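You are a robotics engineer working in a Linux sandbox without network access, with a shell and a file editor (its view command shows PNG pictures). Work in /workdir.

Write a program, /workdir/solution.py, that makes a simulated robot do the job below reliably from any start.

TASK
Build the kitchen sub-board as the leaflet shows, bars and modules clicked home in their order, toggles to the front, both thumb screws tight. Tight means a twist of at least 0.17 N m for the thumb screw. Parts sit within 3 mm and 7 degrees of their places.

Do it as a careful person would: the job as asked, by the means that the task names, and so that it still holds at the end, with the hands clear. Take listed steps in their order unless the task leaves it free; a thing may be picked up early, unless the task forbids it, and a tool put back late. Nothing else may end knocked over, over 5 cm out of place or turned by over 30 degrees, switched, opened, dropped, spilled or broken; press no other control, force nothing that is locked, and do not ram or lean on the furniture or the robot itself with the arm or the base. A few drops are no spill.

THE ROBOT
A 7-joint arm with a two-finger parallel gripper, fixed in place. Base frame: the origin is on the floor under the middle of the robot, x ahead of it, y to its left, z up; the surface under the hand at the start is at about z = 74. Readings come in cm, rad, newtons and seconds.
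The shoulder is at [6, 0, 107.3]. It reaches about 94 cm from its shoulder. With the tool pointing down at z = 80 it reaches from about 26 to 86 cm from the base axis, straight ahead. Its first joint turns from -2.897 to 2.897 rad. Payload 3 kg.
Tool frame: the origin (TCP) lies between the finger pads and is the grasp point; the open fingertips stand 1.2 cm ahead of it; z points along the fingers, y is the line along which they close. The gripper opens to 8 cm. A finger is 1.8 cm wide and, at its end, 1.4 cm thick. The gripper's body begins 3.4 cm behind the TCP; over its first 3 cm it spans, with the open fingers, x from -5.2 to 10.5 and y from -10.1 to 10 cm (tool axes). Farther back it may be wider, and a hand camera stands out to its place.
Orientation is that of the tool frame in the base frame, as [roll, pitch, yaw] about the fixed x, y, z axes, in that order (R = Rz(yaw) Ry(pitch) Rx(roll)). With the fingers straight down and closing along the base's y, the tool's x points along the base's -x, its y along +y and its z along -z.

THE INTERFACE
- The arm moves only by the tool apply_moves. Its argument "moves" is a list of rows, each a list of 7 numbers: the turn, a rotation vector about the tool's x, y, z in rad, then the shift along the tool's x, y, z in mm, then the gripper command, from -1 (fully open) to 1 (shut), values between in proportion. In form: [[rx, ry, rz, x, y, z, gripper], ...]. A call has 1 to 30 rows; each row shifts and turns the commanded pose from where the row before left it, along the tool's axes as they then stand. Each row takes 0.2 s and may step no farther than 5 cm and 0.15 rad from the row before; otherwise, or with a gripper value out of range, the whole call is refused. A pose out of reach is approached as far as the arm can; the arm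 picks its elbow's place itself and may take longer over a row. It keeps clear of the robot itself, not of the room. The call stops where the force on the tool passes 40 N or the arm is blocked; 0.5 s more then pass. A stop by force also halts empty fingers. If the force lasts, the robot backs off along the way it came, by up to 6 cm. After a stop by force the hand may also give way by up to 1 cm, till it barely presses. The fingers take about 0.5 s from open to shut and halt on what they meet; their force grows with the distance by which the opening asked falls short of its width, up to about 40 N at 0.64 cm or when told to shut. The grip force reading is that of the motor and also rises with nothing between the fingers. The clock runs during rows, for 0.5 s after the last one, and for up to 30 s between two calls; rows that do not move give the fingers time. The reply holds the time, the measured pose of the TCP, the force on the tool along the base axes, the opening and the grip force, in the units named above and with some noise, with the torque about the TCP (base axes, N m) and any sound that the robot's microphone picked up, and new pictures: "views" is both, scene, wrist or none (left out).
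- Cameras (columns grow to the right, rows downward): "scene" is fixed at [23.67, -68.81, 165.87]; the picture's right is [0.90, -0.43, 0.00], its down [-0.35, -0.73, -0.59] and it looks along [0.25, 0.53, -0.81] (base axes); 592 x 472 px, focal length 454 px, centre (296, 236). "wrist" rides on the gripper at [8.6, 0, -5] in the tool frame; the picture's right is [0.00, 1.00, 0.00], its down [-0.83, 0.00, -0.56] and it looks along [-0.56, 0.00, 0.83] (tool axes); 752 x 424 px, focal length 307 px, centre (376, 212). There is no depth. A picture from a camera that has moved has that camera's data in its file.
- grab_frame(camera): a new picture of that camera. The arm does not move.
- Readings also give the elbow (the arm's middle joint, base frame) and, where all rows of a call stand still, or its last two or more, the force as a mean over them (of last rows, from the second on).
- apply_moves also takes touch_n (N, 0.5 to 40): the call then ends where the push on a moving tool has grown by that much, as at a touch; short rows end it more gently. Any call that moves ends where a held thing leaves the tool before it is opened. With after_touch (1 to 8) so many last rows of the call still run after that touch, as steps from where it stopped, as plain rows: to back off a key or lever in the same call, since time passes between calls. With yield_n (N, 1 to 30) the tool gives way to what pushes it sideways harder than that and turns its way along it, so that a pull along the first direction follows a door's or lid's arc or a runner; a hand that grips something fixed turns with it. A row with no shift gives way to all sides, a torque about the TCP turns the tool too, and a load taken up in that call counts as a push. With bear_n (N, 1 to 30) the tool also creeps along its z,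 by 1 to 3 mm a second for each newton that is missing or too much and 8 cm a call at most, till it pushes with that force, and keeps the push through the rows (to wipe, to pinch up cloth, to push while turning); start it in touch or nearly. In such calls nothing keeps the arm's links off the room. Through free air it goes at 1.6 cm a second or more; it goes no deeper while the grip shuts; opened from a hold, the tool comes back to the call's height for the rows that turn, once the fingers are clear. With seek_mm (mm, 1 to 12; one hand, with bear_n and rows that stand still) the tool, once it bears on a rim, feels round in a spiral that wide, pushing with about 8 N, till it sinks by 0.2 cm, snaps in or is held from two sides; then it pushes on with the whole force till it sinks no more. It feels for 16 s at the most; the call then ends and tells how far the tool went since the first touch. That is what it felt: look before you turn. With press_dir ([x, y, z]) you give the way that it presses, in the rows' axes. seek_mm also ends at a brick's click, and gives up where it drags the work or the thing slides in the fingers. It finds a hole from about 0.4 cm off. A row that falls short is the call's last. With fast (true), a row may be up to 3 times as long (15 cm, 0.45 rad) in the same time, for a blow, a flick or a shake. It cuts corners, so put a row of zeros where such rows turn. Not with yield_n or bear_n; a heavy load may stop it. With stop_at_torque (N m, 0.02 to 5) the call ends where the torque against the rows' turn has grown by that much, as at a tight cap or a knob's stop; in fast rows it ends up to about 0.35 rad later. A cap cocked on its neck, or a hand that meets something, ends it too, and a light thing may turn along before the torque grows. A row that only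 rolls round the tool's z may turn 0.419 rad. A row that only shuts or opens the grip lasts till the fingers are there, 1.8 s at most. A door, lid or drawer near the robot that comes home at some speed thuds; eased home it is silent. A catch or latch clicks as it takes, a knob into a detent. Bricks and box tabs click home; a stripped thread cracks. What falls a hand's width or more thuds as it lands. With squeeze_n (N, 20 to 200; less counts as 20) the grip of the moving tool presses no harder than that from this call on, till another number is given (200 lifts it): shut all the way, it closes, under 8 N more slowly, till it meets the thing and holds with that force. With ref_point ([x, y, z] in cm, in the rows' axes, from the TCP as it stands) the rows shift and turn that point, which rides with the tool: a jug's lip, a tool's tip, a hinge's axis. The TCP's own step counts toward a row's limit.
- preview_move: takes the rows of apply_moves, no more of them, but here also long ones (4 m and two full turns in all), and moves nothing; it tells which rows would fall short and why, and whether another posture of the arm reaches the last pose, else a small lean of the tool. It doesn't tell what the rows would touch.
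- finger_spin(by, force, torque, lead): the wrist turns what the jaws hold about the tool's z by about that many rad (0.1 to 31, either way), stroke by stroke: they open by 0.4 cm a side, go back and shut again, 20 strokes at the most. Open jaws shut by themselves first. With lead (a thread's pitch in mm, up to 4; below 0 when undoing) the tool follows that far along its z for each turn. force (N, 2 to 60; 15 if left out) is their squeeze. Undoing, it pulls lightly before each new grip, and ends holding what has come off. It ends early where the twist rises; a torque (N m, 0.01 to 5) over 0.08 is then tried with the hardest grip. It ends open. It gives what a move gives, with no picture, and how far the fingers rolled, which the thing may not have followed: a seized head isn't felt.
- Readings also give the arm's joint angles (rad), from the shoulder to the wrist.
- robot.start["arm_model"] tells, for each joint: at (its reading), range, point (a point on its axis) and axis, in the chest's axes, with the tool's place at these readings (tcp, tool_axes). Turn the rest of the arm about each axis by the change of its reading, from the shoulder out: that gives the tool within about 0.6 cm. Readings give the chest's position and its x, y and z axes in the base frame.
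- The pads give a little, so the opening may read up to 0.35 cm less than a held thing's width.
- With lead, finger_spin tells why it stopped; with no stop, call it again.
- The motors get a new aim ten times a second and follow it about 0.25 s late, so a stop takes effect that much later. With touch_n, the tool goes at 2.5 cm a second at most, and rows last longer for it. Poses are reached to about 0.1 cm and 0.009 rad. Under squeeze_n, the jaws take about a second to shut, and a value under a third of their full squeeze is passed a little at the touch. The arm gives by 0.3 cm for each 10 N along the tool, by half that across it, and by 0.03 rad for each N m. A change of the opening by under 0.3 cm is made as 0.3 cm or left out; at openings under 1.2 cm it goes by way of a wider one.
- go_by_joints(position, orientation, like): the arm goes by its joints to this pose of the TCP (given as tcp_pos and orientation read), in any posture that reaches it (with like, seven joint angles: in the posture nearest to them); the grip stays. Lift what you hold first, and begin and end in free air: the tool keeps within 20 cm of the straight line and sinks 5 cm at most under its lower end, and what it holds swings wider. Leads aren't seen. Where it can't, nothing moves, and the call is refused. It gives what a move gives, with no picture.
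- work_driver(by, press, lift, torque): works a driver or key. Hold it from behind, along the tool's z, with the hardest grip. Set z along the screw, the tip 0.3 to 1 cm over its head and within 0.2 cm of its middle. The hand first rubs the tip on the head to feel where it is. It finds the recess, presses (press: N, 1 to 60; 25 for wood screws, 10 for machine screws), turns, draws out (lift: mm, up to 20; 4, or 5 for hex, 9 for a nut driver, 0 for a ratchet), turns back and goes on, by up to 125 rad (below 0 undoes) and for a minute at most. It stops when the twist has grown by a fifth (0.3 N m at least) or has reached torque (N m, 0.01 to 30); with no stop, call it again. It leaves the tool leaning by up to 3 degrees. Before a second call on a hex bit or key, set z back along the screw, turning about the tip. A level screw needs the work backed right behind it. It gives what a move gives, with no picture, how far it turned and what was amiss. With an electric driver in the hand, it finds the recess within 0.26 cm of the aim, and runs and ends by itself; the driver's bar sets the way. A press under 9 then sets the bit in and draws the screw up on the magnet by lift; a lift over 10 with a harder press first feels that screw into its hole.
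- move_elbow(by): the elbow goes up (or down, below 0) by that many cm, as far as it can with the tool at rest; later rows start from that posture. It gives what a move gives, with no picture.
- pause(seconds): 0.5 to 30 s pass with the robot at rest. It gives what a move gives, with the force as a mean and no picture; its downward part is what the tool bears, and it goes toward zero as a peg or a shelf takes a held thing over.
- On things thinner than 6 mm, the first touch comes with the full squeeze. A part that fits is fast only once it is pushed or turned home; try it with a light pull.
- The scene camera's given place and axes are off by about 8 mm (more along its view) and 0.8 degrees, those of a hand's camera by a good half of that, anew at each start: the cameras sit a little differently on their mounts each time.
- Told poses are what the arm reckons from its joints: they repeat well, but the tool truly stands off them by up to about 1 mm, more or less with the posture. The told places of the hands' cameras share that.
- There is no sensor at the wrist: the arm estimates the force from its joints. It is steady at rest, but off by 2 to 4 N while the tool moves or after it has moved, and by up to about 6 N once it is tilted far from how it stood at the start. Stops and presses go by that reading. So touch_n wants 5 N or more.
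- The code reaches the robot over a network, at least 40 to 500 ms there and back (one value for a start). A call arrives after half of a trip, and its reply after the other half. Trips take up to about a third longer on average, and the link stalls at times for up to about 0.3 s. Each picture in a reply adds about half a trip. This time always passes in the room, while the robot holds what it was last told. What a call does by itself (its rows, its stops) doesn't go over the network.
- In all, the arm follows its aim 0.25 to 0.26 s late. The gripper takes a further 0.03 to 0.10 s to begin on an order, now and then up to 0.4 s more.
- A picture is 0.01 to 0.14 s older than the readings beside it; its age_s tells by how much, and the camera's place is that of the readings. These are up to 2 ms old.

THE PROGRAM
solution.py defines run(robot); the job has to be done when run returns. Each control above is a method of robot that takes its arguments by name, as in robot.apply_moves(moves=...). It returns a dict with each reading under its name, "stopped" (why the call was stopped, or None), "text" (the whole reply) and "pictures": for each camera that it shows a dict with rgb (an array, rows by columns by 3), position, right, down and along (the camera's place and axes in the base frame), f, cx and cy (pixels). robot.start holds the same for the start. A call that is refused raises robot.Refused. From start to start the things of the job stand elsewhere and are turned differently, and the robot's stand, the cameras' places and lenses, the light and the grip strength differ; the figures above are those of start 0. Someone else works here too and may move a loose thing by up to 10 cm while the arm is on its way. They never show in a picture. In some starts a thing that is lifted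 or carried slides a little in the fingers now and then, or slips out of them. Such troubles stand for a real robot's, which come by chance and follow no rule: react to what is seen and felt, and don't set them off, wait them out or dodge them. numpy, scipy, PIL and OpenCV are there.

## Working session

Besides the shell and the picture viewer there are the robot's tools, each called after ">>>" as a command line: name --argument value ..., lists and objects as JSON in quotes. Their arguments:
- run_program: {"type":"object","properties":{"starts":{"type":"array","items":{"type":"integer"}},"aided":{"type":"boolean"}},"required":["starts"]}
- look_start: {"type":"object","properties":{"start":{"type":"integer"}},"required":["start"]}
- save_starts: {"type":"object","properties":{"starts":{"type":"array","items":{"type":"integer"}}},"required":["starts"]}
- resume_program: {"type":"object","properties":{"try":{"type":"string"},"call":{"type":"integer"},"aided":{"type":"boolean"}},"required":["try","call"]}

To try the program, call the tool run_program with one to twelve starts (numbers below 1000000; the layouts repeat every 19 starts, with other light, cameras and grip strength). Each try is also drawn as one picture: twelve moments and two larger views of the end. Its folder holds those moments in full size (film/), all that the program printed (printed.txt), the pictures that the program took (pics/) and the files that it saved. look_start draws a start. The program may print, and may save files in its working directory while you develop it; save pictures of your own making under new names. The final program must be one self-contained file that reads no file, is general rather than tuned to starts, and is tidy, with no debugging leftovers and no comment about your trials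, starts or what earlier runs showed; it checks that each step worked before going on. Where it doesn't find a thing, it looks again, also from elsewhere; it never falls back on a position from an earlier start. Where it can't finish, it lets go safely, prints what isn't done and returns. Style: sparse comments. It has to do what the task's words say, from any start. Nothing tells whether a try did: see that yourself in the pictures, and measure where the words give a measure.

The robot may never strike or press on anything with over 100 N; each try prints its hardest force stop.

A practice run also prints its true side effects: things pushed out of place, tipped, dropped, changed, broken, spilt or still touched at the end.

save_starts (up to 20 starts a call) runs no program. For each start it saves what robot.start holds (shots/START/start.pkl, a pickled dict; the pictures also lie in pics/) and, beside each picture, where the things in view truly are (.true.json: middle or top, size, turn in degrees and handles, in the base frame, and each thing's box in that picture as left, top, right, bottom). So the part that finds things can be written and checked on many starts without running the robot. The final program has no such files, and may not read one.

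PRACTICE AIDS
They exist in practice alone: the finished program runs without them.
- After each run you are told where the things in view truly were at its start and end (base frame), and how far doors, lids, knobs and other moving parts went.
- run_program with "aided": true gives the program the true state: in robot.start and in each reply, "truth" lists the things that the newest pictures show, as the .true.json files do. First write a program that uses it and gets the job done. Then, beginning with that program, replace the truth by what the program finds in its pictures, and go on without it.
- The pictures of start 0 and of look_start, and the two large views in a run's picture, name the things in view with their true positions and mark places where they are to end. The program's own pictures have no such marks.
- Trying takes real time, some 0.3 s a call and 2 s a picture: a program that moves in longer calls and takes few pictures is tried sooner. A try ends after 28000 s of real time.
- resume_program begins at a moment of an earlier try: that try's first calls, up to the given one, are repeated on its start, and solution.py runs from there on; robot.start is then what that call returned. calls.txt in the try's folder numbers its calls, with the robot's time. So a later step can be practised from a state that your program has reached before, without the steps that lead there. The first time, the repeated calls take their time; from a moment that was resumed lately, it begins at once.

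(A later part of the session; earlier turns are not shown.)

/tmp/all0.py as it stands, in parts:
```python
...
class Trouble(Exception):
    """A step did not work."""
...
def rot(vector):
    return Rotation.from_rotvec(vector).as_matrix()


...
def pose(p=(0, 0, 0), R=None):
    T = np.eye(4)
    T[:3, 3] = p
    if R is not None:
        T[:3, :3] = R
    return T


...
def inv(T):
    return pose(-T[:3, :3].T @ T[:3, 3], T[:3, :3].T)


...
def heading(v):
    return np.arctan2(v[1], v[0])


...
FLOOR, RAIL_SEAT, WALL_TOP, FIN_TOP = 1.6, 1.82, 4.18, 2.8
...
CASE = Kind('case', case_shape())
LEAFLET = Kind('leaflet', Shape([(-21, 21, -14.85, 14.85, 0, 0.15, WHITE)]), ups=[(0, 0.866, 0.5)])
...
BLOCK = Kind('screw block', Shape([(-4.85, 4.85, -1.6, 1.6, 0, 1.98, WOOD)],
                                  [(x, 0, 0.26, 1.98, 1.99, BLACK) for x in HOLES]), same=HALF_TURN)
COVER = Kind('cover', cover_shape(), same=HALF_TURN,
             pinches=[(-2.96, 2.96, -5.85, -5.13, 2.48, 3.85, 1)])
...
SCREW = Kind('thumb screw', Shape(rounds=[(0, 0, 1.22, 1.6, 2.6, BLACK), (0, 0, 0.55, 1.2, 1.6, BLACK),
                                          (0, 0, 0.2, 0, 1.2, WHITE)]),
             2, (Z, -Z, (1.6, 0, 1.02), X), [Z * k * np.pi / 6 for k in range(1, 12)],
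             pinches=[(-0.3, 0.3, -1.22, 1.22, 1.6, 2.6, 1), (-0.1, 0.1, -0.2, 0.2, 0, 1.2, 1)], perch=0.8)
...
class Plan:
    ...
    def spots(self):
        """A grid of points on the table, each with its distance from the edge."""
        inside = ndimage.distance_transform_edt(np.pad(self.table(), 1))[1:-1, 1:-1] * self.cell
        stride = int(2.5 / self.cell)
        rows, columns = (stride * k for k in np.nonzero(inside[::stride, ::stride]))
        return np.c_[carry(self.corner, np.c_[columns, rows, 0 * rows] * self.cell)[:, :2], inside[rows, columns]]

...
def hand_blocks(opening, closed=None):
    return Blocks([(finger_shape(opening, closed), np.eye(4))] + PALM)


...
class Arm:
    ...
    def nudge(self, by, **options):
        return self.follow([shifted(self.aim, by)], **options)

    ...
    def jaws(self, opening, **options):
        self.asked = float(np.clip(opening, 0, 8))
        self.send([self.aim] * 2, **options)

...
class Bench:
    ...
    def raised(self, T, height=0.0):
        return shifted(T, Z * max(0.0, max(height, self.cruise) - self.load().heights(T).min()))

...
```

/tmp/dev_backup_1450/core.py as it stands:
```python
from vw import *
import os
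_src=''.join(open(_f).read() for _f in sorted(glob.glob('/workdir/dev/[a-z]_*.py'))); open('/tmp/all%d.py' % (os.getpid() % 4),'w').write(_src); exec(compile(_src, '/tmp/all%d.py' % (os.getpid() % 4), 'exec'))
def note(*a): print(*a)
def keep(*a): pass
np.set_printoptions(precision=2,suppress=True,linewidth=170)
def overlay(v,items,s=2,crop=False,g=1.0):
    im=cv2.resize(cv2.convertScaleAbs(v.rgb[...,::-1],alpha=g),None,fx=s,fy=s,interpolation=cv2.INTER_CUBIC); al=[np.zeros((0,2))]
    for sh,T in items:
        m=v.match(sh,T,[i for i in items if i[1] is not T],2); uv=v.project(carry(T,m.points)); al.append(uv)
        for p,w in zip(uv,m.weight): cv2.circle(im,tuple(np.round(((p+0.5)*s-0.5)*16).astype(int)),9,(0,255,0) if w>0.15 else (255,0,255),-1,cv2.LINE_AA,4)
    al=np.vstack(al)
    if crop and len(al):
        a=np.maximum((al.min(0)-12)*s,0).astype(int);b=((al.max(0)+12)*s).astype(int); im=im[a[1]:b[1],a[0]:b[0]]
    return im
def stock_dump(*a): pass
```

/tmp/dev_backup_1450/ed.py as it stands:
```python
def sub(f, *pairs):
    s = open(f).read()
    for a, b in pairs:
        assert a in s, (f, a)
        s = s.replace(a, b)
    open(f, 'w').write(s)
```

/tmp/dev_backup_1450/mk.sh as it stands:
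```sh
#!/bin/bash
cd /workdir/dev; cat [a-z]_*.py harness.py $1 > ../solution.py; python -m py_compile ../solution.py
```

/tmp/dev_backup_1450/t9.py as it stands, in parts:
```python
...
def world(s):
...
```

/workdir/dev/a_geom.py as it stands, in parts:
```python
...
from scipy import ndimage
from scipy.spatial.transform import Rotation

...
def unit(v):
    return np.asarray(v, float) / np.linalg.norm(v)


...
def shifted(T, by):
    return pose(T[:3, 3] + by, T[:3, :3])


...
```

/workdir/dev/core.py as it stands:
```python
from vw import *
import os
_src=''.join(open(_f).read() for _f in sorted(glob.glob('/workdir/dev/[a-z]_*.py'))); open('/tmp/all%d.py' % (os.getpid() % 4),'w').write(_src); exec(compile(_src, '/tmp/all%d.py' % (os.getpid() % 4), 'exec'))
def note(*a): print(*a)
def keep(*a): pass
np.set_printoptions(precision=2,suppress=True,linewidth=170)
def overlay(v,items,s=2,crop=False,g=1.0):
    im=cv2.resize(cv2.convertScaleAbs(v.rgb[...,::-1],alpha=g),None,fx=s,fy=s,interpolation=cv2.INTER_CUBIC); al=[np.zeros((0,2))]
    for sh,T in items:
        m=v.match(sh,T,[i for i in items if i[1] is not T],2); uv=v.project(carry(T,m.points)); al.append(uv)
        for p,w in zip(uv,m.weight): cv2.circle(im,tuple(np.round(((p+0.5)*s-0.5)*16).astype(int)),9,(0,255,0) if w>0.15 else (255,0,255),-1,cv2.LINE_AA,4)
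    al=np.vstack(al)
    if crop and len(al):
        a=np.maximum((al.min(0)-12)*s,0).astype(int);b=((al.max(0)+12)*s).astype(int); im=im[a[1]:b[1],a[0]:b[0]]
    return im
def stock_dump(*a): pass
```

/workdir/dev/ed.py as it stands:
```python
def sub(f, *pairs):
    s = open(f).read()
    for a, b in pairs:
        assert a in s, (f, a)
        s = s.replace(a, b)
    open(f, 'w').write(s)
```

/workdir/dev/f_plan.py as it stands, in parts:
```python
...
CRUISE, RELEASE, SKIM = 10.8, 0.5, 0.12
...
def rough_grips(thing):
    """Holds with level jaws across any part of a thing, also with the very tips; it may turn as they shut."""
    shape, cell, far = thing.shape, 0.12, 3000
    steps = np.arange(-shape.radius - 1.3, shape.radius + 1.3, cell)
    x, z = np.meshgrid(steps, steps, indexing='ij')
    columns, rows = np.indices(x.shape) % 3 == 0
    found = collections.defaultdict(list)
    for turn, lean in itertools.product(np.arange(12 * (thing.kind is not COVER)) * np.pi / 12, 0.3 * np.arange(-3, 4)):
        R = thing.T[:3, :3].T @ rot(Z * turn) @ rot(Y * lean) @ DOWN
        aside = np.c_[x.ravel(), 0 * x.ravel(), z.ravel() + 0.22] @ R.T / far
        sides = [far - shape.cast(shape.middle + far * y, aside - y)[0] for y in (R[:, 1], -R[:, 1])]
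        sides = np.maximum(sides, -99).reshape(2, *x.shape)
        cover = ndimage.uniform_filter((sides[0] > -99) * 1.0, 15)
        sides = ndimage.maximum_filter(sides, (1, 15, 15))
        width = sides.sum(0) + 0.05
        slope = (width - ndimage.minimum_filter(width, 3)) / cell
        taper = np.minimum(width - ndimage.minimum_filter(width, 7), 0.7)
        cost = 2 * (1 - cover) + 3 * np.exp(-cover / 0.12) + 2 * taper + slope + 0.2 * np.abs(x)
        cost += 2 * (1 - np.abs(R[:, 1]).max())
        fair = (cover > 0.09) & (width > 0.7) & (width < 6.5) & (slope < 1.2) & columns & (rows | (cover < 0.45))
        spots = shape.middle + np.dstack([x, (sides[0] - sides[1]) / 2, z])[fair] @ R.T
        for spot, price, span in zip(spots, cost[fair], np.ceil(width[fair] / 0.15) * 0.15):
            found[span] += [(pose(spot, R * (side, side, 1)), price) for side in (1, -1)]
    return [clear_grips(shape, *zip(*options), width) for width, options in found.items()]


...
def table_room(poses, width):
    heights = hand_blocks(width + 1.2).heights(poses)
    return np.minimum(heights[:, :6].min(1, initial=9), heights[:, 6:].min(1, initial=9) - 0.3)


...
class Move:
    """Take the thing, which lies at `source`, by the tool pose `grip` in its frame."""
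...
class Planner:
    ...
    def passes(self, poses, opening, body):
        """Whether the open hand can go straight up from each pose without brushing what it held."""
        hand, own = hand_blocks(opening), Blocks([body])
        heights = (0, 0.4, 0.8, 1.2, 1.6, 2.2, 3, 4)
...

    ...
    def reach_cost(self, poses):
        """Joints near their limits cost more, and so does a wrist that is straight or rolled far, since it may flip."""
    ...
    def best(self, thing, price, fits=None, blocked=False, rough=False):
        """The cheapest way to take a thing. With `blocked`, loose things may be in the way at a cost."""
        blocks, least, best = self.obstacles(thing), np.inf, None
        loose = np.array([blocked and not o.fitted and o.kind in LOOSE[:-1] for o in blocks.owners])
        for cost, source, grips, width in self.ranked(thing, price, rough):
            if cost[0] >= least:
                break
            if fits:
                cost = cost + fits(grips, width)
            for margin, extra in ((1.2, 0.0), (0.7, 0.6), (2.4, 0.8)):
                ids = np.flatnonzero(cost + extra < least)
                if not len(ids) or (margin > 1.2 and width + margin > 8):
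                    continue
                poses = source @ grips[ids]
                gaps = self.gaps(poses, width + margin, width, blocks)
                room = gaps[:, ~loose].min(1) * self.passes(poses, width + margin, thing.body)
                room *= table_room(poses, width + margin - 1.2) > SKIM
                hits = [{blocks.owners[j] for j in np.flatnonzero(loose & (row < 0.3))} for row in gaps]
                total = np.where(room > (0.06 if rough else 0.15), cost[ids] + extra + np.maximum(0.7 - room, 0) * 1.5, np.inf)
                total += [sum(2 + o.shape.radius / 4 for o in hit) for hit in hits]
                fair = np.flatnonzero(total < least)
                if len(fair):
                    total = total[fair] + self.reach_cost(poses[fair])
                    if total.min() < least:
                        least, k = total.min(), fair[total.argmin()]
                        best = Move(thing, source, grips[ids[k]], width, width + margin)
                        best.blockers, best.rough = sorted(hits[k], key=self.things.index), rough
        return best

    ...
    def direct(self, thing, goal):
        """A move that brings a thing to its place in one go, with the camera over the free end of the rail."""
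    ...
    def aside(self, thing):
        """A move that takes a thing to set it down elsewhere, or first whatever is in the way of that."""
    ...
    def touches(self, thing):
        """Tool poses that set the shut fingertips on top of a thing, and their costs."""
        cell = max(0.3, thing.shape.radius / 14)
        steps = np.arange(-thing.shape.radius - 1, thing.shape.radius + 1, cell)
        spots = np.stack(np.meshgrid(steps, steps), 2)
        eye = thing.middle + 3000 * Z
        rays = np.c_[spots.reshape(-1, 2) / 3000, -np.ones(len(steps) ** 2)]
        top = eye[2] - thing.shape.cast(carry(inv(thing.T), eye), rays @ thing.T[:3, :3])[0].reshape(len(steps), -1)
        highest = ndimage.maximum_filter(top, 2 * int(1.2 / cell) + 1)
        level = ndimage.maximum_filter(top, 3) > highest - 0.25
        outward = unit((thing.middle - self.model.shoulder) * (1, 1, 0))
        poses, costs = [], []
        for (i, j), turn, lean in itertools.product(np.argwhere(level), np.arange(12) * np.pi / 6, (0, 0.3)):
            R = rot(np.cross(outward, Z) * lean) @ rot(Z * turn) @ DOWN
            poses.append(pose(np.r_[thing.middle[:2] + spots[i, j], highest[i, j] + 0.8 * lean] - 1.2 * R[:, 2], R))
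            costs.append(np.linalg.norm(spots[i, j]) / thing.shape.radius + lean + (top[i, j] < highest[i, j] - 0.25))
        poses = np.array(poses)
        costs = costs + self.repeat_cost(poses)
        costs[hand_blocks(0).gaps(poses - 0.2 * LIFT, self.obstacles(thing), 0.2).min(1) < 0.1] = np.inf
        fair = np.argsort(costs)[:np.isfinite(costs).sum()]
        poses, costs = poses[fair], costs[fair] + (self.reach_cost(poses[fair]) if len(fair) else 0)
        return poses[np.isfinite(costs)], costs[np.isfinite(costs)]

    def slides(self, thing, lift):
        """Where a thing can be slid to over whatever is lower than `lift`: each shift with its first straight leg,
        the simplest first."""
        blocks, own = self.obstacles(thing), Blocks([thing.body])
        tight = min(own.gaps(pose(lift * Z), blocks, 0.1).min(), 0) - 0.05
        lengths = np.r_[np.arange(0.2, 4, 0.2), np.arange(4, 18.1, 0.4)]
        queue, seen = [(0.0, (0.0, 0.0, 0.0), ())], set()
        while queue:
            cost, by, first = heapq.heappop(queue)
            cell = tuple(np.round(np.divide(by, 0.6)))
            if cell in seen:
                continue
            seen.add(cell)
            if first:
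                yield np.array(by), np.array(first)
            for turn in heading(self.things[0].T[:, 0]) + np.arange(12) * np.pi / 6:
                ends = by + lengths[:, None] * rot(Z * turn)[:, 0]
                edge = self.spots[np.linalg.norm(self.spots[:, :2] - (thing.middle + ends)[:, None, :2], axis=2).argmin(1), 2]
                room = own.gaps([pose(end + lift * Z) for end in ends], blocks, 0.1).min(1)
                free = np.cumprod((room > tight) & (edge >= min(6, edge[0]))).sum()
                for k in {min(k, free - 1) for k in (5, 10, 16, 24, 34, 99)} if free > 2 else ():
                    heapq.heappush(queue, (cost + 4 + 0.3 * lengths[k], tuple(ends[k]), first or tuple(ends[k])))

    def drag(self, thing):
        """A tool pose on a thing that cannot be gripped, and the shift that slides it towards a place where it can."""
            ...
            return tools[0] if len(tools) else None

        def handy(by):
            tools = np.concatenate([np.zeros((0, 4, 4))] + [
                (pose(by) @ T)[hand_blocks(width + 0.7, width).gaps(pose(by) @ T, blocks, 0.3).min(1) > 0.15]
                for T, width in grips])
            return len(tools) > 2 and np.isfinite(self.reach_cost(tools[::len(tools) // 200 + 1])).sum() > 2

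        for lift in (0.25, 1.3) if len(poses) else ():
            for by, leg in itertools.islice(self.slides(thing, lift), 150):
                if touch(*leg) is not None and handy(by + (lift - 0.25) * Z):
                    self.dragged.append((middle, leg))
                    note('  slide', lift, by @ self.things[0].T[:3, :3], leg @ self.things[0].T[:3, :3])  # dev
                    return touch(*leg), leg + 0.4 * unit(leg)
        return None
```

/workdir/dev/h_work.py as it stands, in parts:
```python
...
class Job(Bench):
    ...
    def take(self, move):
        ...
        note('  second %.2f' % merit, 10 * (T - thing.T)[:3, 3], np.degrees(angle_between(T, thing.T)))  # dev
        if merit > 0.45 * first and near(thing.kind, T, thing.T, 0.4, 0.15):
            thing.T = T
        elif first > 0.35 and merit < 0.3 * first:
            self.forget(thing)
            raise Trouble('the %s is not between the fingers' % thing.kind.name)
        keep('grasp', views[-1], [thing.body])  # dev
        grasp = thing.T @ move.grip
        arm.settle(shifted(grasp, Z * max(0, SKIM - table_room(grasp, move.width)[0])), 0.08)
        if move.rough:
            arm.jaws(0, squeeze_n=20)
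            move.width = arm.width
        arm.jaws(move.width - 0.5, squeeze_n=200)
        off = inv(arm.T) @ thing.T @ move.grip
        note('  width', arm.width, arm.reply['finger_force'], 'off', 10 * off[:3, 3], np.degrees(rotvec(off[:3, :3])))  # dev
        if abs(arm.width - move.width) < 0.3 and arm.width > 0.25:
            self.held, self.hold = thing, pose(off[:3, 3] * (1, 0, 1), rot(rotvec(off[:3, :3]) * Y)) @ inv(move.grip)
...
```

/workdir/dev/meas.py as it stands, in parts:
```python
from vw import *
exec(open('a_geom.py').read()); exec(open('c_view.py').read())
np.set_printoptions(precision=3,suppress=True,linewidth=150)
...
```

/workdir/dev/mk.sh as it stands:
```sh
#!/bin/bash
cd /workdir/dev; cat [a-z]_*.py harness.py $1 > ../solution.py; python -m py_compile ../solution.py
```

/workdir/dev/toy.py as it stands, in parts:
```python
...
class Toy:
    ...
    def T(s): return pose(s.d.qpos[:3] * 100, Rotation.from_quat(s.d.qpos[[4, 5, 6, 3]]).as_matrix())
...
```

View /workdir/v/t.png

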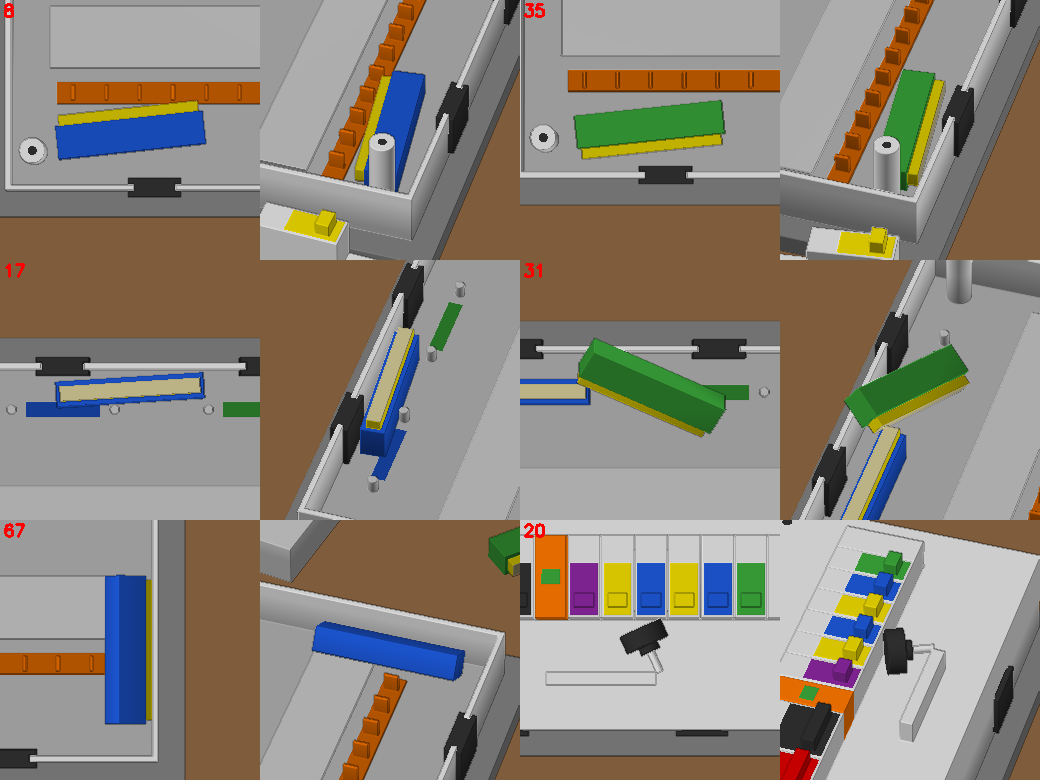

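```bash
cd /workdir/dev; export OMP_NUM_THREADS=1 OPENBLAS_NUM_THREADS=1; python - <<'E'
from ed import sub
sub('f_plan.py', ("""    for turn, lean in itertools.product(np.arange(12 * (thing.kind is not COVER)) * np.pi / 12, 0.3 * np.arange(-3, 4)):
""", """    turns = heading(thing.T[:, np.abs(thing.T[2, :3] * (0.3, 1, 1)).argmin()]) + np.arange(12) * np.pi / 12
    for turn, lean in itertools.product(() if thing.kind is COVER else turns, 0.3 * np.arange(-3, 4)):
"""),
("""        cost += 2 * (1 - np.abs(R[:, 1]).max())
        fair = (cover > 0.09) & (width > 0.7) & (width < 6.5) & (slope < 1.2) & columns & (rows | (cover < 0.45))
""", """        cost += 2 * (1 - np.abs(R[:, 1]).max()) + np.maximum(width - 6.5, 0)
        fair = (cover > 0.06) & (width > 0.7) & (width < 7.65) & (slope < 1.2) & ((rows & columns) | (cover < 0.15) | (columns & (cover < 0.45)))
"""),
("""                if not len(ids) or (margin > 1.2 and width + margin > 8):
                    continue
                poses = source @ grips[ids]
                gaps = self.gaps(poses, width + margin, width, blocks)
                room = gaps[:, ~loose].min(1) * self.passes(poses, width + margin, thing.body)
                room *= table_room(poses, width + margin - 1.2) > SKIM
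""", """                if not len(ids):
                    continue
                poses, opening = source @ grips[ids], min(width + margin, 8)
                gaps = self.gaps(poses, opening, width, blocks)
                room = gaps[:, ~loose].min(1) * self.passes(poses, opening, thing.body)
                room *= table_room(poses, opening - 1.2) > SKIM
"""),
("best = Move(thing, source, grips[ids[k]], width, width + margin)", "best = Move(thing, source, grips[ids[k]], width, opening)"),
("for k in (5, 10, 16, 24, 34, 99)} if free > 2 else ():", "for k in (5, 10, 16, 24, 34, 99)[2 * (lift > 1):]} if free > 2 else ():"),
("for lift in (0.25, 1.3) if len(poses) else ():", "for lift in (0.25, 1.3, 7) if len(poses) else ():"),
("""(pose(by) @ T)[hand_blocks(width + 0.7, width).gaps(pose(by) @ T, blocks, 0.3).min(1) > 0.15]""", """(pose(by) @ T)[hand_blocks(width + 0.7, width).gaps(pose(by) @ T, blocks, 0.3).min(1) > 0.12]"""))
E
(timeout 570 python t31.py 2,3 0 1 "[8,17,31,27]" > /tmp/b0.txt 2>&1 & timeout 570 python t31.py 2,3 0 1 "[35,67,59,62]" > /tmp/b1.txt 2>&1; wait); cat /tmp/b0.txt /tmp/b1.txt
```

```text
  slide 1.3 [-0.52 -0.3   0.  ] [-0.52 -0.3   0.  ]
  slide 1.3 [ 3.4 -0.  -0. ] [ 3.4 -0.  -0. ]
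  slide 1.3 [-3.4  0.   0. ] [-3.4  0.   0. ]
  slide 1.3 [ 1.7   2.94 -0.  ] [ 1.7   2.94 -0.  ]
  slide 1.3 [-1.7   2.94 -0.  ] [-1.7   2.94 -0.  ]
  slide 0.25 [ 7.1  -1.91 -0.  ] [ 1.1  -1.91  0.  ]
  slide 0.25 [ 6. -0. -0.] [ 6. -0. -0.]
8 neutr [-6.8 -5.   2.3] -y t0 D0.7/1.0 D3.7/3.8 D3.7/3.8 D0.7/3.8 D0.3/3.8 D2.2/2.6 D6.3/6.4 R:ok GOOD 152s
17 neutr [-1.9  6.9  2.8] z t0 R:ok GOOD 9s
  slide 0.25 [ 1.2 -0.  -0. ] [ 1.2 -0.  -0. ]
27 gromm [-8.5 -6.3  2.1] -y t0 D1.5/1.6 R:ok GOOD 45s
  slide 1.3 [-0.52 -0.3   0.  ] [-0.52 -0.3   0.  ]
  slide 1.3 [ 0.52 -0.3   0.  ] [ 0.52 -0.3   0.  ]
  slide 7 [ 0.  -3.4  0. ] [ 0.  -3.4  0. ]
31 earth [1.8 5.9 3.6] y~ t35 R:miss R:miss D0.4/1.0 D0.5/1.0 D0.0/3.8 NONE BAD 75s
  slide 1.3 [-1.04  0.6   0.  ] [-1.04  0.6   0.  ]
  slide 1.3 [0.   3.4  0.01] [0.   3.4  0.01]
  slide 0.25 [11.2  -0.    0.01] [ 1.2 -0.   0. ]
  slide 0.25 [10.   -0.    0.01] [10.   -0.    0.01]
35 earth [-6.3 -5.7  2.3] y t0 D1.2/1.6 D0.3/3.8 D1.6/1.6 D10.3/10.4 R:ok GOOD 130s
  slide 0.25 [-1.04 -0.6  -0.  ] [-1.04 -0.6  -0.  ]
59 neutr [9.8 4.3 3.5] -y~ t37 D1.2/1.6 R:ok GOOD 11s
62 earth [-2.7 -6.   2.8] z t0 R:ok GOOD 8s
  slide 1.3 [-2.94 -1.7   0.  ] [-2.94 -1.7   0.  ]
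  slide 1.3 [-2.94  1.7  -0.  ] [-2.94  1.7  -0.  ]
67 neutr [12.  -2.3  2.6] y~ t33 D0.6/3.8 D2.1/3.8 G:ok GOOD 9s
```

```bash
cd /workdir/dev; export OMP_NUM_THREADS=1 OPENBLAS_NUM_THREADS=1; cat x5.py x6.py; python - <<'E'
from ed import sub
sub('f_plan.py', ("""                edge = self.spots[np.linalg.norm(self.spots[:, :2] - (thing.middle + ends)[:, None, :2], axis=2).argmin(1), 2]
""", """                edge = self.spots[table.query((thing.middle + ends)[:, :2])[1], 2]
"""),
("""        lengths = np.r_[np.arange(0.2, 4, 0.2), np.arange(4, 18.1, 0.4)]
        queue, seen = [(0.0, (0.0, 0.0, 0.0), ())], set()
""", """        lengths = np.r_[np.arange(0.2, 4, 0.2), np.arange(4, 18.1, 0.4)]
        stops = (5, 10, 16, 24, 34, 99) if lift < 1 else (16, 24, 34, 99)
        table, queue, seen = KDTree(self.spots[:, :2]), [(0.0, (0.0, 0.0, 0.0), ())], set()
"""),
("for k in {min(k, free - 1) for k in (5, 10, 16, 24, 34, 99)[2 * (lift > 1):]} if free > 2 else ():", "for k in {min(k, free - 1) for k in stops} if free > stops[0] / 2 else ():"),
("""        fair = (cover > 0.06) & (width > 0.7) & (width < 7.65) & (slope < 1.2) & ((rows & columns) | (cover < 0.15) | (columns & (cover < 0.45)))
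""", """        fair = (cover > 0.06) & (width > 0.7) & (width < 7.65) & (slope < 1.2)
        fair &= (columns | (cover < 0.15)) & (rows | (cover < 0.45))
"""),
("""        fair = np.argsort(costs)[:np.isfinite(costs).sum()]
        poses, costs = poses[fair], costs[fair] + (self.reach_cost(poses[fair]) if len(fair) else 0)
        return""", """        if np.isfinite(costs).any():
            costs[np.isfinite(costs)] += self.reach_cost(poses[np.isfinite(costs)])
        return"""))
sub('a_geom.py', ("from scipy.spatial.transform", "from scipy.spatial import KDTree\nfrom scipy.spatial.transform"))
sub('h_work.py', ("table_room(grasp, move.width)[0])), 0.08)", "table_room(grasp, move.width)[0])), 0.04 if move.rough else 0.08)"))
E
cat > t34.py <<'E'
from t9 import *
P, case = world(12); P.things[0].fitted = True
th = [t for t in P.things if t.kind is COVER][0]; P.things[:] = [t for t in P.things if t.kind in (CASE, LEAFLET, COVER, BLOCK, SCREW)]
for k in range(3):
    t = time.time(); m = P.direct(th, case @ pose((0, 0, WALL_TOP))) or P.aside(th)
    if m: print('grip', m.final); break
    dr = P.drag(th); print(dr[0][:3, 3] - th.middle, dr[1], time.time() - t); th.T = shifted(th.T, dr[1] - 0.45 * unit(dr[1]))
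E
python t34.py; python t23.py 3 thumb 86 97 8; python t23.py 12 32 86 97 6
```

```text
class Job(Job):
    """Opens the jaws now and then on the way, to practise the recovery."""
    def __init__(self, robot):
        super().__init__(robot)
        self.rng = np.random.default_rng(int(robot.start['pictures']['wrist']['rgb'].sum()))
        self.doomed = set(self.rng.choice(20, 6, replace=False))
        note('doomed', sorted(self.doomed))
    def travel(self, goal):
        n = sum(s.done for s in self.steps)
        path = self.way(goal) if self.held and self.move.final and n in self.doomed else None
        if path:
            self.doomed.discard(n)
            rows = [T for a, b in zip(path, path[1:] + [goal]) for T in line(a, b, 1.5)]
            over = [k for k, T in enumerate(rows) if (np.abs(carry(inv(self.case.T) @ T @ self.hold, self.held.shape.middle)[:2]) < (14, 9)).all()]
            k = self.rng.choice(over if over and self.rng.random() < 0.6 else len(rows)); arm = self.arm
            arm.follow([path[0]] + rows[:k + 1][::-3][::-1]); arm.least = 0.0; arm.asked = min(8, arm.width + 1.5)
            arm.follow([arm.aim] + rows[k + 1:k + 3] + [rows[min(k + 2, len(rows) - 1)]] * 2)
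            raise Trouble('DROPPED %s' % self.held.kind.name)
        super().travel(goal)
class Job(Job):
    """Opens the jaws now and then on the way, to practise the recovery."""
    def __init__(self, robot):
        super().__init__(robot)
        self.rng = np.random.default_rng(int(robot.start['pictures']['wrist']['rgb'].sum()))
        self.doomed = {17, 18, 19} | set(self.rng.choice(np.arange(10, 17), 2, replace=False))
        note('doomed', sorted(self.doomed))
    def travel(self, goal):
        n = sum(s.done for s in self.steps)
        path = self.way(goal) if self.held and self.move.final and n in self.doomed else None
        if path:
            self.doomed.discard(n)
            rows = [T for a, b in zip(path, path[1:] + [goal]) for T in line(a, b, 1.5)]
            over = [k for k, T in enumerate(rows) if (np.abs(carry(inv(self.case.T) @ T @ self.hold, self.held.shape.middle)[:2]) < (14, 9)).all()]
            k = self.rng.choice(over if over and self.rng.random() < 0.6 else len(rows)); arm = self.arm
            arm.follow([path[0]] + rows[:k + 1][::-3][::-1]); arm.least = 0.0; arm.asked = min(8, arm.width + 1.5)
            arm.follow([arm.aim] + rows[k + 1:k + 3] + [rows[min(k + 2, len(rows) - 1)]] * 2)
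            raise Trouble('DROPPED %s' % self.held.kind.name)
        super().travel(goal)
  slide 0.25 [-1.1  -1.91  0.  ] [-1.1  -1.91  0.  ]
[-3.6  -1.16  1.94] [-2.51 -0.67  0.  ] 5.743713855743408
grip True
table in case frame [-67.8  -23.4   -0.03] [64.2  36.6   0.15] case [41.25 34.23 73.95]
r 94 [54.6 27. ] z NONE 93s
r 90 [-43.8  29.4] -z aside 45 9s
r 86 [-22.2  34.2] -z NONE 14s
r 88 [21.  36.6] -z NONE 20s
r 91 [-67.8  12.6] x NONE 11s
r 88 [57.  17.4] x rough 34 7s
r 96 [47.4 34.2] -z NONE 28s
r 88 [21.  36.6] x NONE 8s
table in case frame [-67.8  -23.4   -0.22] [64.2  36.6  -0.04] case [48.53 48.41 74.12]
r 91 [49.8 15. ] -y aside 45 1s
r 91 [-36.6  17.4] -y aside 45 0s
r 96 [40.2 24.6] x NONE 12s
r 97 [28.2 29.4] -y NONE 26s
r 92 [-67.8  -6.6] z NONE 28s
r 93 [-60.6   3. ] z rough 52 18s
```

```bash
cd /workdir/dev; export OMP_NUM_THREADS=1 OPENBLAS_NUM_THREADS=1; sed -i "s|open(_f).read() for _f in|open(os.environ['FPLAN'] if 'FPLAN' in os.environ and _f.endswith('f_plan.py') else _f).read() for _f in|" core.py; (FPLAN=/tmp/f_plan_old.py python t23.py 3 thumb 86 97 8 > /tmp/b0.txt & FPLAN=/tmp/f_plan_old.py python t23.py 12 32 86 97 6 > /tmp/b1.txt; wait); cat /tmp/b0.txt /tmp/b1.txt
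```

```text
table in case frame [-67.8  -23.4   -0.03] [64.2  36.6   0.15] case [41.25 34.23 73.95]
r 94 [54.6 27. ] z NONE 100s
r 90 [-43.8  29.4] -z aside 45 10s
r 86 [-22.2  34.2] -z NONE 13s
r 88 [21.  36.6] -z NONE 20s
r 91 [-67.8  12.6] x NONE 8s
r 88 [57.  17.4] x rough 34 7s
r 96 [47.4 34.2] -z NONE 28s
r 88 [21.  36.6] x NONE 6s
table in case frame [-67.8  -23.4   -0.22] [64.2  36.6  -0.04] case [48.53 48.41 74.12]
r 91 [49.8 15. ] -y aside 45 1s
r 91 [-36.6  17.4] -y aside 45 0s
r 96 [40.2 24.6] x NONE 4s
r 97 [28.2 29.4] -y NONE 12s
r 92 [-67.8  -6.6] z NONE 16s
r 93 [-60.6   3. ] z NONE 16s
```

```bash
cd /workdir/dev; cat > x7.py <<'E'
class Job(Job):
    """Drops grommets and bars into the case again and again, and ends after the bars."""
    def __init__(self, robot):
        super().__init__(robot)
        self.rng = np.random.default_rng(int(robot.start['pictures']['wrist']['rgb'].sum()))
        self.doomed = {0: 1, 1: 1, 2: 1, 3: 1, 4: 4, 5: 4}
        self.steps = self.steps[:6]
    def travel(self, goal):
        n = sum(s.done for s in self.steps)
        if self.held and self.move.final and self.doomed.get(n):
            self.doomed[n] -= 1; self.steps[n].moves = 0; rng, arm = self.rng, self.arm
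            p = self.steps[n].place[:3, 3] * (1, 0.8, 0) + np.r_[rng.normal(0, 1.3, 2), 0] if rng.random() < 0.7 else np.r_[rng.uniform(-9, 9), rng.uniform(-6, 6), 0]
            T = self.raised(self.case.T @ pose(p, rot(Z * rng.normal(0, 0.2)) @ rot(X * rng.normal(0, 0.25))) @ inv(self.hold))
            super().travel(T); arm.nudge(-Z * rng.uniform(0, 3.5)); arm.least = 0.0; arm.jaws(arm.width + 1.5)
            raise Trouble('DROPPED %s' % self.held.kind.name)
        super().travel(goal)
E
./mk.sh x7.py
```

```text
(no output)
```

>>> run_program --starts '[72,71,73,74,76]'

```text
start 72: the program ran to its end; ended at 2927 s after 1150 calls; force stops 0; side effects: none; picture: runs/033_start72/film.png
truly, at the start (base frame, cm): cable grommet middle [42.3, 25.0, 75.2], turned -97.0 degrees; cable grommet middle [51.0, 15.5, 75.2], turned -108.0 degrees; cable grommet middle [60.6, 5.9, 75.2], turned 12.0 degrees; cable grommet middle [67.6, 1.9, 75.2], turned -55.0 degrees; board cover middle [76.9, 16.3, 75.9], turned 128.0 degrees; ten amp breaker middle [53.6, 58.8, 77.7], turned -25.0 degrees; twenty amp breaker middle [30.2, 53.6, 77.7], turned -51.0 degrees; sixteen amp breaker middle [49.0, 65.2, 77.7], turned -55.0 degrees; thirty-two amp breaker middle [43.3, 65.3, 77.7], turned -46.0 degrees; blank module middle [20.9, 73.5, 74.9], turned 71.0 degrees; sixteen amp breaker middle [35.1, 64.2, 77.7], turned -60.0 degrees; twenty amp breaker middle [38.9, 54.5, 77.7], turned -43.0 degrees; main switch module middle [28.6, 39.5, 77.7], turned -48.0 degrees; safety switch module middle [24.8, 57.2, 77.7], turned -38.0 degrees; surge arrester carrier middle [15.6, 61.4, 74.9], turned -135.0 degrees; surge cartridge middle [28.8, 67.2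, 74.9], turned -44.0 degrees
truly, at the end (base frame, cm): cable grommet middle [61.6, 39.7, 76.9], turned 135.0 degrees; cable grommet middle [42.3, 35.9, 76.9], turned -45.0 degrees; cable grommet middle [53.9, 47.5, 76.9], turned 135.0 degrees; cable grommet middle [50.1, 28.1, 76.9], turned 135.0 degrees; board cover middle [76.9, 16.3, 75.9], turned 128.0 degrees; ten amp breaker middle [53.6, 58.8, 77.7], turned -25.0 degrees; twenty amp breaker middle [30.2, 53.6, 77.7], turned -51.0 degrees; sixteen amp breaker middle [49.0, 65.2, 77.7], turned -55.0 degrees; thirty-two amp breaker middle [43.3, 65.3, 77.7], turned -46.0 degrees; blank module middle [20.9, 73.5, 74.9], turned 71.0 degrees; sixteen amp breaker middle [35.1, 64.2, 77.7], turned -60.0 degrees; twenty amp breaker middle [38.9, 54.5, 77.7], turned -43.0 degrees; main switch module middle [28.6, 39.5, 77.7], turned -48.0 degrees; safety switch module middle [24.8, 57.2, 77.7], turned -38.0 degrees; surge arrester carrier middle [15.6, 61.4, 74.9], turned -135.0 degrees; surge cartridge middle [28.8, 67.2, 74.9], turned -44.0 degrees
Looking again (grommet): DROPPED grommet.
Looking again (grommet): it slipped out of the fingers.
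Looking again (grommet): DROPPED grommet.
Looking again (grommet): the grommet does not go in.
Looking again (grommet): it slipped out of the fingers.
Looking again (grommet): the grommet is not between the fingers.
Looking again (grommet): DROPPED grommet.
Looking again (neutral bar): DROPPED neutral bar.
Looking again (neutral bar): DROPPED neutral bar.
Looking again (neutral bar): DROPPED neutral bar.
Looking again (neutral bar): it slipped out of the fingers.
Looking again (neutral bar): DROPPED neutral bar.
Looking again (earth bar): DROPPED earth bar.
Looking again (earth bar): DROPPED earth bar.
Looking again (earth bar): DROPPED earth bar.
Looking again (earth bar): DROPPED earth bar.
The sub-board is built.
1150 real 1727s cpu 519s 662 MB

start 71: the program ran to its end; ended at 3807 s after 1304 calls; force stops 9, the hardest at 40 N; side effects: none; picture: runs/033_start71/film.png
truly, at the start (base frame, cm): cable grommet middle [43.1, -6.3, 75.2], turned 27.0 degrees; cable grommet middle [45.3, -37.9, 75.2], turned -93.0 degrees; cable grommet middle [39.0, -18.6, 75.2], turned -18.0 degrees; cable grommet middle [39.4, -11.4, 75.2], turned 96.0 degrees; board cover middle [65.1, -35.6, 75.9], turned -96.0 degrees; ten amp breaker middle [74.9, 21.1, 77.7], turned -57.0 degrees; twenty amp breaker middle [65.1, 25.3, 77.7], turned -73.0 degrees; sixteen amp breaker middle [75.9, 28.4, 77.7], turned -120.0 degrees; thirty-two amp breaker middle [77.2, 37.5, 77.7], turned -123.0 degrees; blank module middle [65.0, 37.7, 74.9], turned -107.0 degrees; sixteen amp breaker middle [78.7, 47.8, 77.7], turned -62.0 degrees; twenty amp breaker middle [50.4, 24.8, 77.7], turned -81.0 degrees; main switch module middle [51.4, 32.1, 75.8], turned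 -95.0 degrees; safety switch module middle [54.1, 40.6, 77.7], turned -92.0 degrees; surge arrester carrier middle [63.9, 56.9, 74.9], turned -104.0 degrees; surge cartridge middle [52.1, 48.3, 74.9], turned 0.0 degrees
truly, at the end (base frame, cm): cable grommet middle [66.7, 10.4, 76.9], turned 90.0 degrees; cable grommet middle [50.3, -0.5, 76.9], turned 89.0 degrees; cable grommet middle [66.7, -0.5, 76.9], turned 90.0 degrees; cable grommet middle [50.4, 10.5, 76.9], turned -90.0 degrees; board cover middle [65.1, -35.6, 75.9], turned -96.0 degrees; ten amp breaker middle [74.9, 21.1, 77.7], turned -57.0 degrees; twenty amp breaker middle [65.1, 25.3, 77.7], turned -73.0 degrees; sixteen amp breaker middle [75.9, 28.4, 77.7], turned -120.0 degrees; thirty-two amp breaker middle [77.2, 37.5, 77.7], turned -123.0 degrees; blank module middle [65.0, 37.7, 74.9], turned -107.0 degrees; sixteen amp breaker middle [78.7, 47.8, 77.7], turned -62.0 degrees; twenty amp breaker middle [50.4, 24.8, 77.7], turned -81.0 degrees; main switch module middle [51.4, 32.1, 75.8], turned -95.0 degrees; safety switch module middle [54.1, 40.6, 77.7], turned -92.0 degrees; surge arrester carrier middle [63.9, 56.9, 74.9], turned -104.0 degrees; surge cartridge middle [52.1, 48.3, 74.9], turned 0.0 degrees
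Looking again (grommet): DROPPED grommet.
Looking again (grommet): DROPPED grommet.
Looking again (grommet): DROPPED grommet.
Looking again (grommet): the grommet is upside down.
Looking again (grommet): DROPPED grommet.
Looking again (grommet): the grommet has slid in the fingers.
Looking again (grommet): the grommet has slid in the fingers.
Looking again (grommet): the grommet has slid in the fingers.
Looking again (grommet): the grommet has slid in the fingers.
Looking again (grommet): the grommet does not go in.
Looking again (grommet): the grommet is upside down.
Looking again (neutral bar): DROPPED neutral bar.
Looking again (neutral bar): DROPPED neutral bar.
Looking again (neutral bar): DROPPED neutral bar.
Looking again (neutral bar): the neutral bar cannot be taken.
Looking again (neutral bar): the neutral bar cannot be taken.
Looking again (neutral bar): the neutral bar cannot be taken.
Looking again (neutral bar): the neutral bar cannot be taken.
Looking again (neutral bar): the neutral bar cannot be taken.
Looking again (neutral bar): the neutral bar cannot be taken.
Looking again (neutral bar): the neutral bar cannot be taken.
Looking again (neutral bar): the neutral bar cannot be taken.
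Looking again (neutral bar): the neutral bar cannot be taken.
Looking again (neutral bar): the neutral bar cannot be taken.
Stopped: the neutral bar cannot be taken.
Not done: neutral bar, earth bar.
1304 real 2317s cpu 887s 664 MB

start 73: the program ran to its end; ended at 3254 s after 1036 calls; force stops 4, the hardest at 40 N; side effects: none; picture: runs/033_start73/film.png
truly, at the start (base frame, cm): cable grommet middle [39.5, 23.3, 75.2], turned -107.0 degrees; cable grommet middle [64.6, 43.2, 75.2], turned -2.0 degrees; cable grommet middle [58.0, 21.0, 75.2], turned 42.0 degrees; cable grommet middle [62.6, 4.2, 75.2], turned 41.0 degrees; board cover middle [83.8, 24.7, 75.9], turned 42.0 degrees; ten amp breaker middle [34.8, 54.6, 77.7], turned -33.0 degrees; twenty amp breaker middle [36.4, 64.5, 77.7], turned -39.0 degrees; sixteen amp breaker middle [28.0, 62.0, 77.7], turned -42.0 degrees; thirty-two amp breaker middle [33.7, 75.8, 77.7], turned -28.0 degrees; blank module middle [25.9, 77.1, 77.3], turned -14.0 degrees; sixteen amp breaker middle [18.2, 78.2, 77.7], turned -43.0 degrees; twenty amp breaker middle [24.8, 42.0, 77.7], turned -35.0 degrees; main switch module middle [24.1, 51.9, 77.7], turned -41.0 degrees; safety switch module middle [14.1, 62.8, 75.8], turned -110.0 degrees; surge arrester carrier middle [43.7, 61.6, 74.9], turned -59.0 degrees; surge cartridge middle [31.4, 31.5, 74.9], turned 21.0 degrees
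truly, at the end (base frame, cm): cable grommet middle [46.8, 47.5, 76.9], turned 135.0 degrees; cable grommet middle [35.2, 36.0, 76.9], turned -45.0 degrees; cable grommet middle [54.6, 39.7, 76.9], turned -45.0 degrees; cable grommet middle [43.1, 28.2, 76.9], turned -45.0 degrees; board cover middle [83.8, 24.7, 75.9], turned 42.0 degrees; ten amp breaker middle [34.8, 54.6, 77.7], turned -33.0 degrees; twenty amp breaker middle [36.4, 64.5, 77.7], turned -39.0 degrees; sixteen amp breaker middle [28.0, 62.0, 77.7], turned -42.0 degrees; thirty-two amp breaker middle [33.7, 75.8, 77.7], turned -28.0 degrees; blank module middle [25.9, 77.1, 77.3], turned -14.0 degrees; sixteen amp breaker middle [18.2, 78.2, 77.7], turned -43.0 degrees; twenty amp breaker middle [24.8, 42.0, 77.7], turned -35.0 degrees; main switch module middle [24.1, 51.9, 77.7], turned -41.0 degrees; safety switch module middle [14.1, 62.8, 75.8], turned -110.0 degrees; surge arrester carrier middle [43.7, 61.6, 74.9], turned -59.0 degrees; surge cartridge middle [31.4, 31.5, 74.9], turned 21.0 degrees
Looking again (grommet): DROPPED grommet.
Looking again (grommet): DROPPED grommet.
Looking again (grommet): DROPPED grommet.
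Looking again (grommet): the grommet is upside down.
Looking again (grommet): the grommet does not go in.
Looking again (grommet): the grommet is upside down.
Looking again (grommet): DROPPED grommet.
Looking again (neutral bar): DROPPED neutral bar.
Looking again (neutral bar): DROPPED neutral bar.
Looking again (neutral bar): DROPPED neutral bar.
Looking again (neutral bar): the neutral bar cannot be taken.
Looking again (neutral bar): the neutral bar cannot be taken.
Looking again (neutral bar): the neutral bar cannot be taken.
Looking again (neutral bar): the neutral bar cannot be taken.
Looking again (neutral bar): the neutral bar cannot be taken.
Looking again (neutral bar): the neutral bar cannot be taken.
Looking again (neutral bar): the neutral bar cannot be taken.
Looking again (neutral bar): the neutral bar cannot be taken.
Looking again (neutral bar): the neutral bar cannot be taken.
Looking again (neutral bar): the neutral bar cannot be taken.
Looking again (neutral bar): the neutral bar cannot be taken.
Looking again (neutral bar): the neutral bar cannot be taken.
Stopped: the neutral bar cannot be taken.
Not done: neutral bar, earth bar.
1036 real 2152s cpu 909s 657 MB

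start 74: the program ran to its end; ended at 3232 s after 1296 calls; force stops 1, the hardest at 40 N; side effects: none; picture: runs/033_start74/film.png
truly, at the start (base frame, cm): cable grommet middle [70.2, -2.9, 75.2], turned -135.0 degrees; cable grommet middle [48.7, 8.2, 75.2], turned 56.0 degrees; cable grommet middle [61.1, 35.9, 75.2], turned 120.0 degrees; cable grommet middle [64.9, 2.8, 75.2], turned -91.0 degrees; board cover middle [76.2, 16.3, 75.9], turned 132.0 degrees; ten amp breaker middle [31.3, 52.0, 77.7], turned -51.0 degrees; twenty amp breaker middle [37.7, 59.8, 77.7], turned -26.0 degrees; sixteen amp breaker middle [24.9, 53.4, 77.7], turned -30.0 degrees; thirty-two amp breaker middle [32.1, 65.0, 77.7], turned -72.0 degrees; blank module middle [21.6, 69.4, 77.3], turned -73.0 degrees; sixteen amp breaker middle [11.3, 72.4, 77.7], turned -72.0 degrees; twenty amp breaker middle [22.9, 30.1, 77.7], turned -32.0 degrees; main switch module middle [13.4, 42.4, 77.7], turned -52.0 degrees; safety switch module middle [9.7, 54.3, 77.7], turned -72.0 degrees; surge arrester carrier middle [1.9, 66.6, 74.9], turned 116.0 degrees; surge cartridge middle [52.3, 49.7, 74.9], turned -147.0 degrees
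truly, at the end (base frame, cm): cable grommet middle [51.1, 36.2, 76.9], turned -45.0 degrees; cable grommet middle [39.5, 24.6, 76.9], turned -45.0 degrees; cable grommet middle [31.7, 32.5, 76.9], turned 135.0 degrees; cable grommet middle [43.3, 44.0, 76.9], turned -45.0 degrees; board cover middle [76.2, 16.3, 75.9], turned 132.0 degrees; ten amp breaker middle [31.3, 52.0, 77.7], turned -51.0 degrees; twenty amp breaker middle [37.7, 59.8, 77.7], turned -26.0 degrees; sixteen amp breaker middle [24.9, 53.4, 77.7], turned -30.0 degrees; thirty-two amp breaker middle [32.1, 65.0, 77.7], turned -72.0 degrees; blank module middle [21.6, 69.4, 77.3], turned -73.0 degrees; sixteen amp breaker middle [11.3, 72.4, 77.7], turned -72.0 degrees; twenty amp breaker middle [22.9, 30.1, 77.7], turned -32.0 degrees; main switch module middle [13.4, 42.4, 77.7], turned -52.0 degrees; safety switch module middle [9.7, 54.3, 77.7], turned -72.0 degrees; surge arrester carrier middle [1.9, 66.6, 74.9], turned 116.0 degrees; surge cartridge middle [52.3, 49.7, 74.9], turned -147.0 degrees
Looking again (grommet): DROPPED grommet.
Looking again (grommet): DROPPED grommet.
Looking again (grommet): DROPPED grommet.
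Looking again (grommet): it slipped out of the fingers.
Looking again (grommet): the grommet is upside down.
Looking again (neutral bar): there is no free way.
Looking again (neutral bar): DROPPED neutral bar.
Looking again (neutral bar): the neutral bar does not come with the fingers.
Looking again (neutral bar): DROPPED neutral bar.
Looking again (neutral bar): DROPPED neutral bar.
Looking again (neutral bar): it slipped out of the fingers.
Looking again (earth bar): DROPPED earth bar.
Looking again (earth bar): DROPPED earth bar.
Looking again (earth bar): DROPPED earth bar.
Looking again (earth bar): DROPPED earth bar.
Looking again (earth bar): it slipped out of the fingers.
Looking again (earth bar): it slipped out of the fingers.
The sub-board is built.
1296 real 1863s cpu 593s 667 MB

start 76: the program ran to its end; ended at 2617 s after 1101 calls; force stops 1, the hardest at 40 N; side effects: none; picture: runs/033_start76/film.png
truly, at the start (base frame, cm): cable grommet middle [42.9, -13.9, 75.2], turned 99.0 degrees; cable grommet middle [36.4, -13.1, 75.2], turned 98.0 degrees; cable grommet middle [41.1, -49.1, 75.2], turned -131.0 degrees; cable grommet middle [33.3, -20.1, 75.2], turned 97.0 degrees; board cover middle [57.9, -42.5, 75.9], turned -99.0 degrees; ten amp breaker middle [61.0, 8.9, 77.7], turned -98.0 degrees; twenty amp breaker middle [59.0, 15.4, 77.7], turned -95.0 degrees; sixteen amp breaker middle [59.8, 20.0, 77.7], turned -93.0 degrees; thirty-two amp breaker middle [69.6, 20.0, 77.7], turned -111.0 degrees; blank module middle [56.2, 29.4, 74.9], turned 93.0 degrees; sixteen amp breaker middle [62.6, 37.8, 77.7], turned -59.0 degrees; twenty amp breaker middle [48.5, 10.1, 77.7], turned -79.0 degrees; main switch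 module middle [44.7, 15.3, 77.7], turned -87.0 degrees; safety switch module middle [46.1, 22.8, 77.7], turned -89.0 degrees; surge arrester carrier middle [36.9, -2.0, 74.9], turned 95.0 degrees; surge cartridge middle [75.2, 8.2, 74.9], turned -48.0 degrees
truly, at the end (base frame, cm): cable grommet middle [61.7, -15.5, 76.9], turned -90.0 degrees; cable grommet middle [45.3, -4.5, 76.9], turned 90.0 degrees; cable grommet middle [61.6, -4.5, 76.9], turned -90.0 degrees; cable grommet middle [45.4, -15.5, 76.9], turned 90.0 degrees; board cover middle [57.9, -42.5, 75.9], turned -99.0 degrees; ten amp breaker middle [61.0, 8.9, 77.7], turned -98.0 degrees; twenty amp breaker middle [59.0, 15.4, 77.7], turned -95.0 degrees; blank module middle [56.2, 29.4, 74.9], turned 93.0 degrees; twenty amp breaker middle [48.5, 10.1, 77.7], turned -79.0 degrees; main switch module middle [44.7, 15.3, 77.7], turned -87.0 degrees; safety switch module middle [46.1, 22.8, 77.7], turned -89.0 degrees; surge arrester carrier middle [36.9, -2.0, 74.9], turned 95.0 degrees; surge cartridge middle [75.2, 8.2, 74.9], turned -48.0 degrees; neutral bar middle [59.3, -4.5, 76.8], turned -90.0 degrees; earth bar middle [59.3, -15.2, 76.8], turned -90.0 degrees; thumb screw middle [36.3, 28.3, 76.1], turned 159.0 degrees
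Looking again (grommet): DROPPED grommet.
Looking again (grommet): DROPPED grommet.
Looking again (grommet): DROPPED grommet.
Looking again (grommet): it slipped out of the fingers.
Looking again (neutral bar): it slipped out of the fingers.
Looking again (neutral bar): DROPPED neutral bar.
Looking again (neutral bar): DROPPED neutral bar.
Looking again (neutral bar): DROPPED neutral bar.
Looking again (neutral bar): DROPPED neutral bar.
Looking again (earth bar): DROPPED earth bar.
Looking again (earth bar): the earth bar is not between the fingers.
Looking again (earth bar): DROPPED earth bar.
Looking again (earth bar): DROPPED earth bar.
Looking again (earth bar): DROPPED earth bar.
The sub-board is built.
1101 real 1484s cpu 415s 678 MB
```

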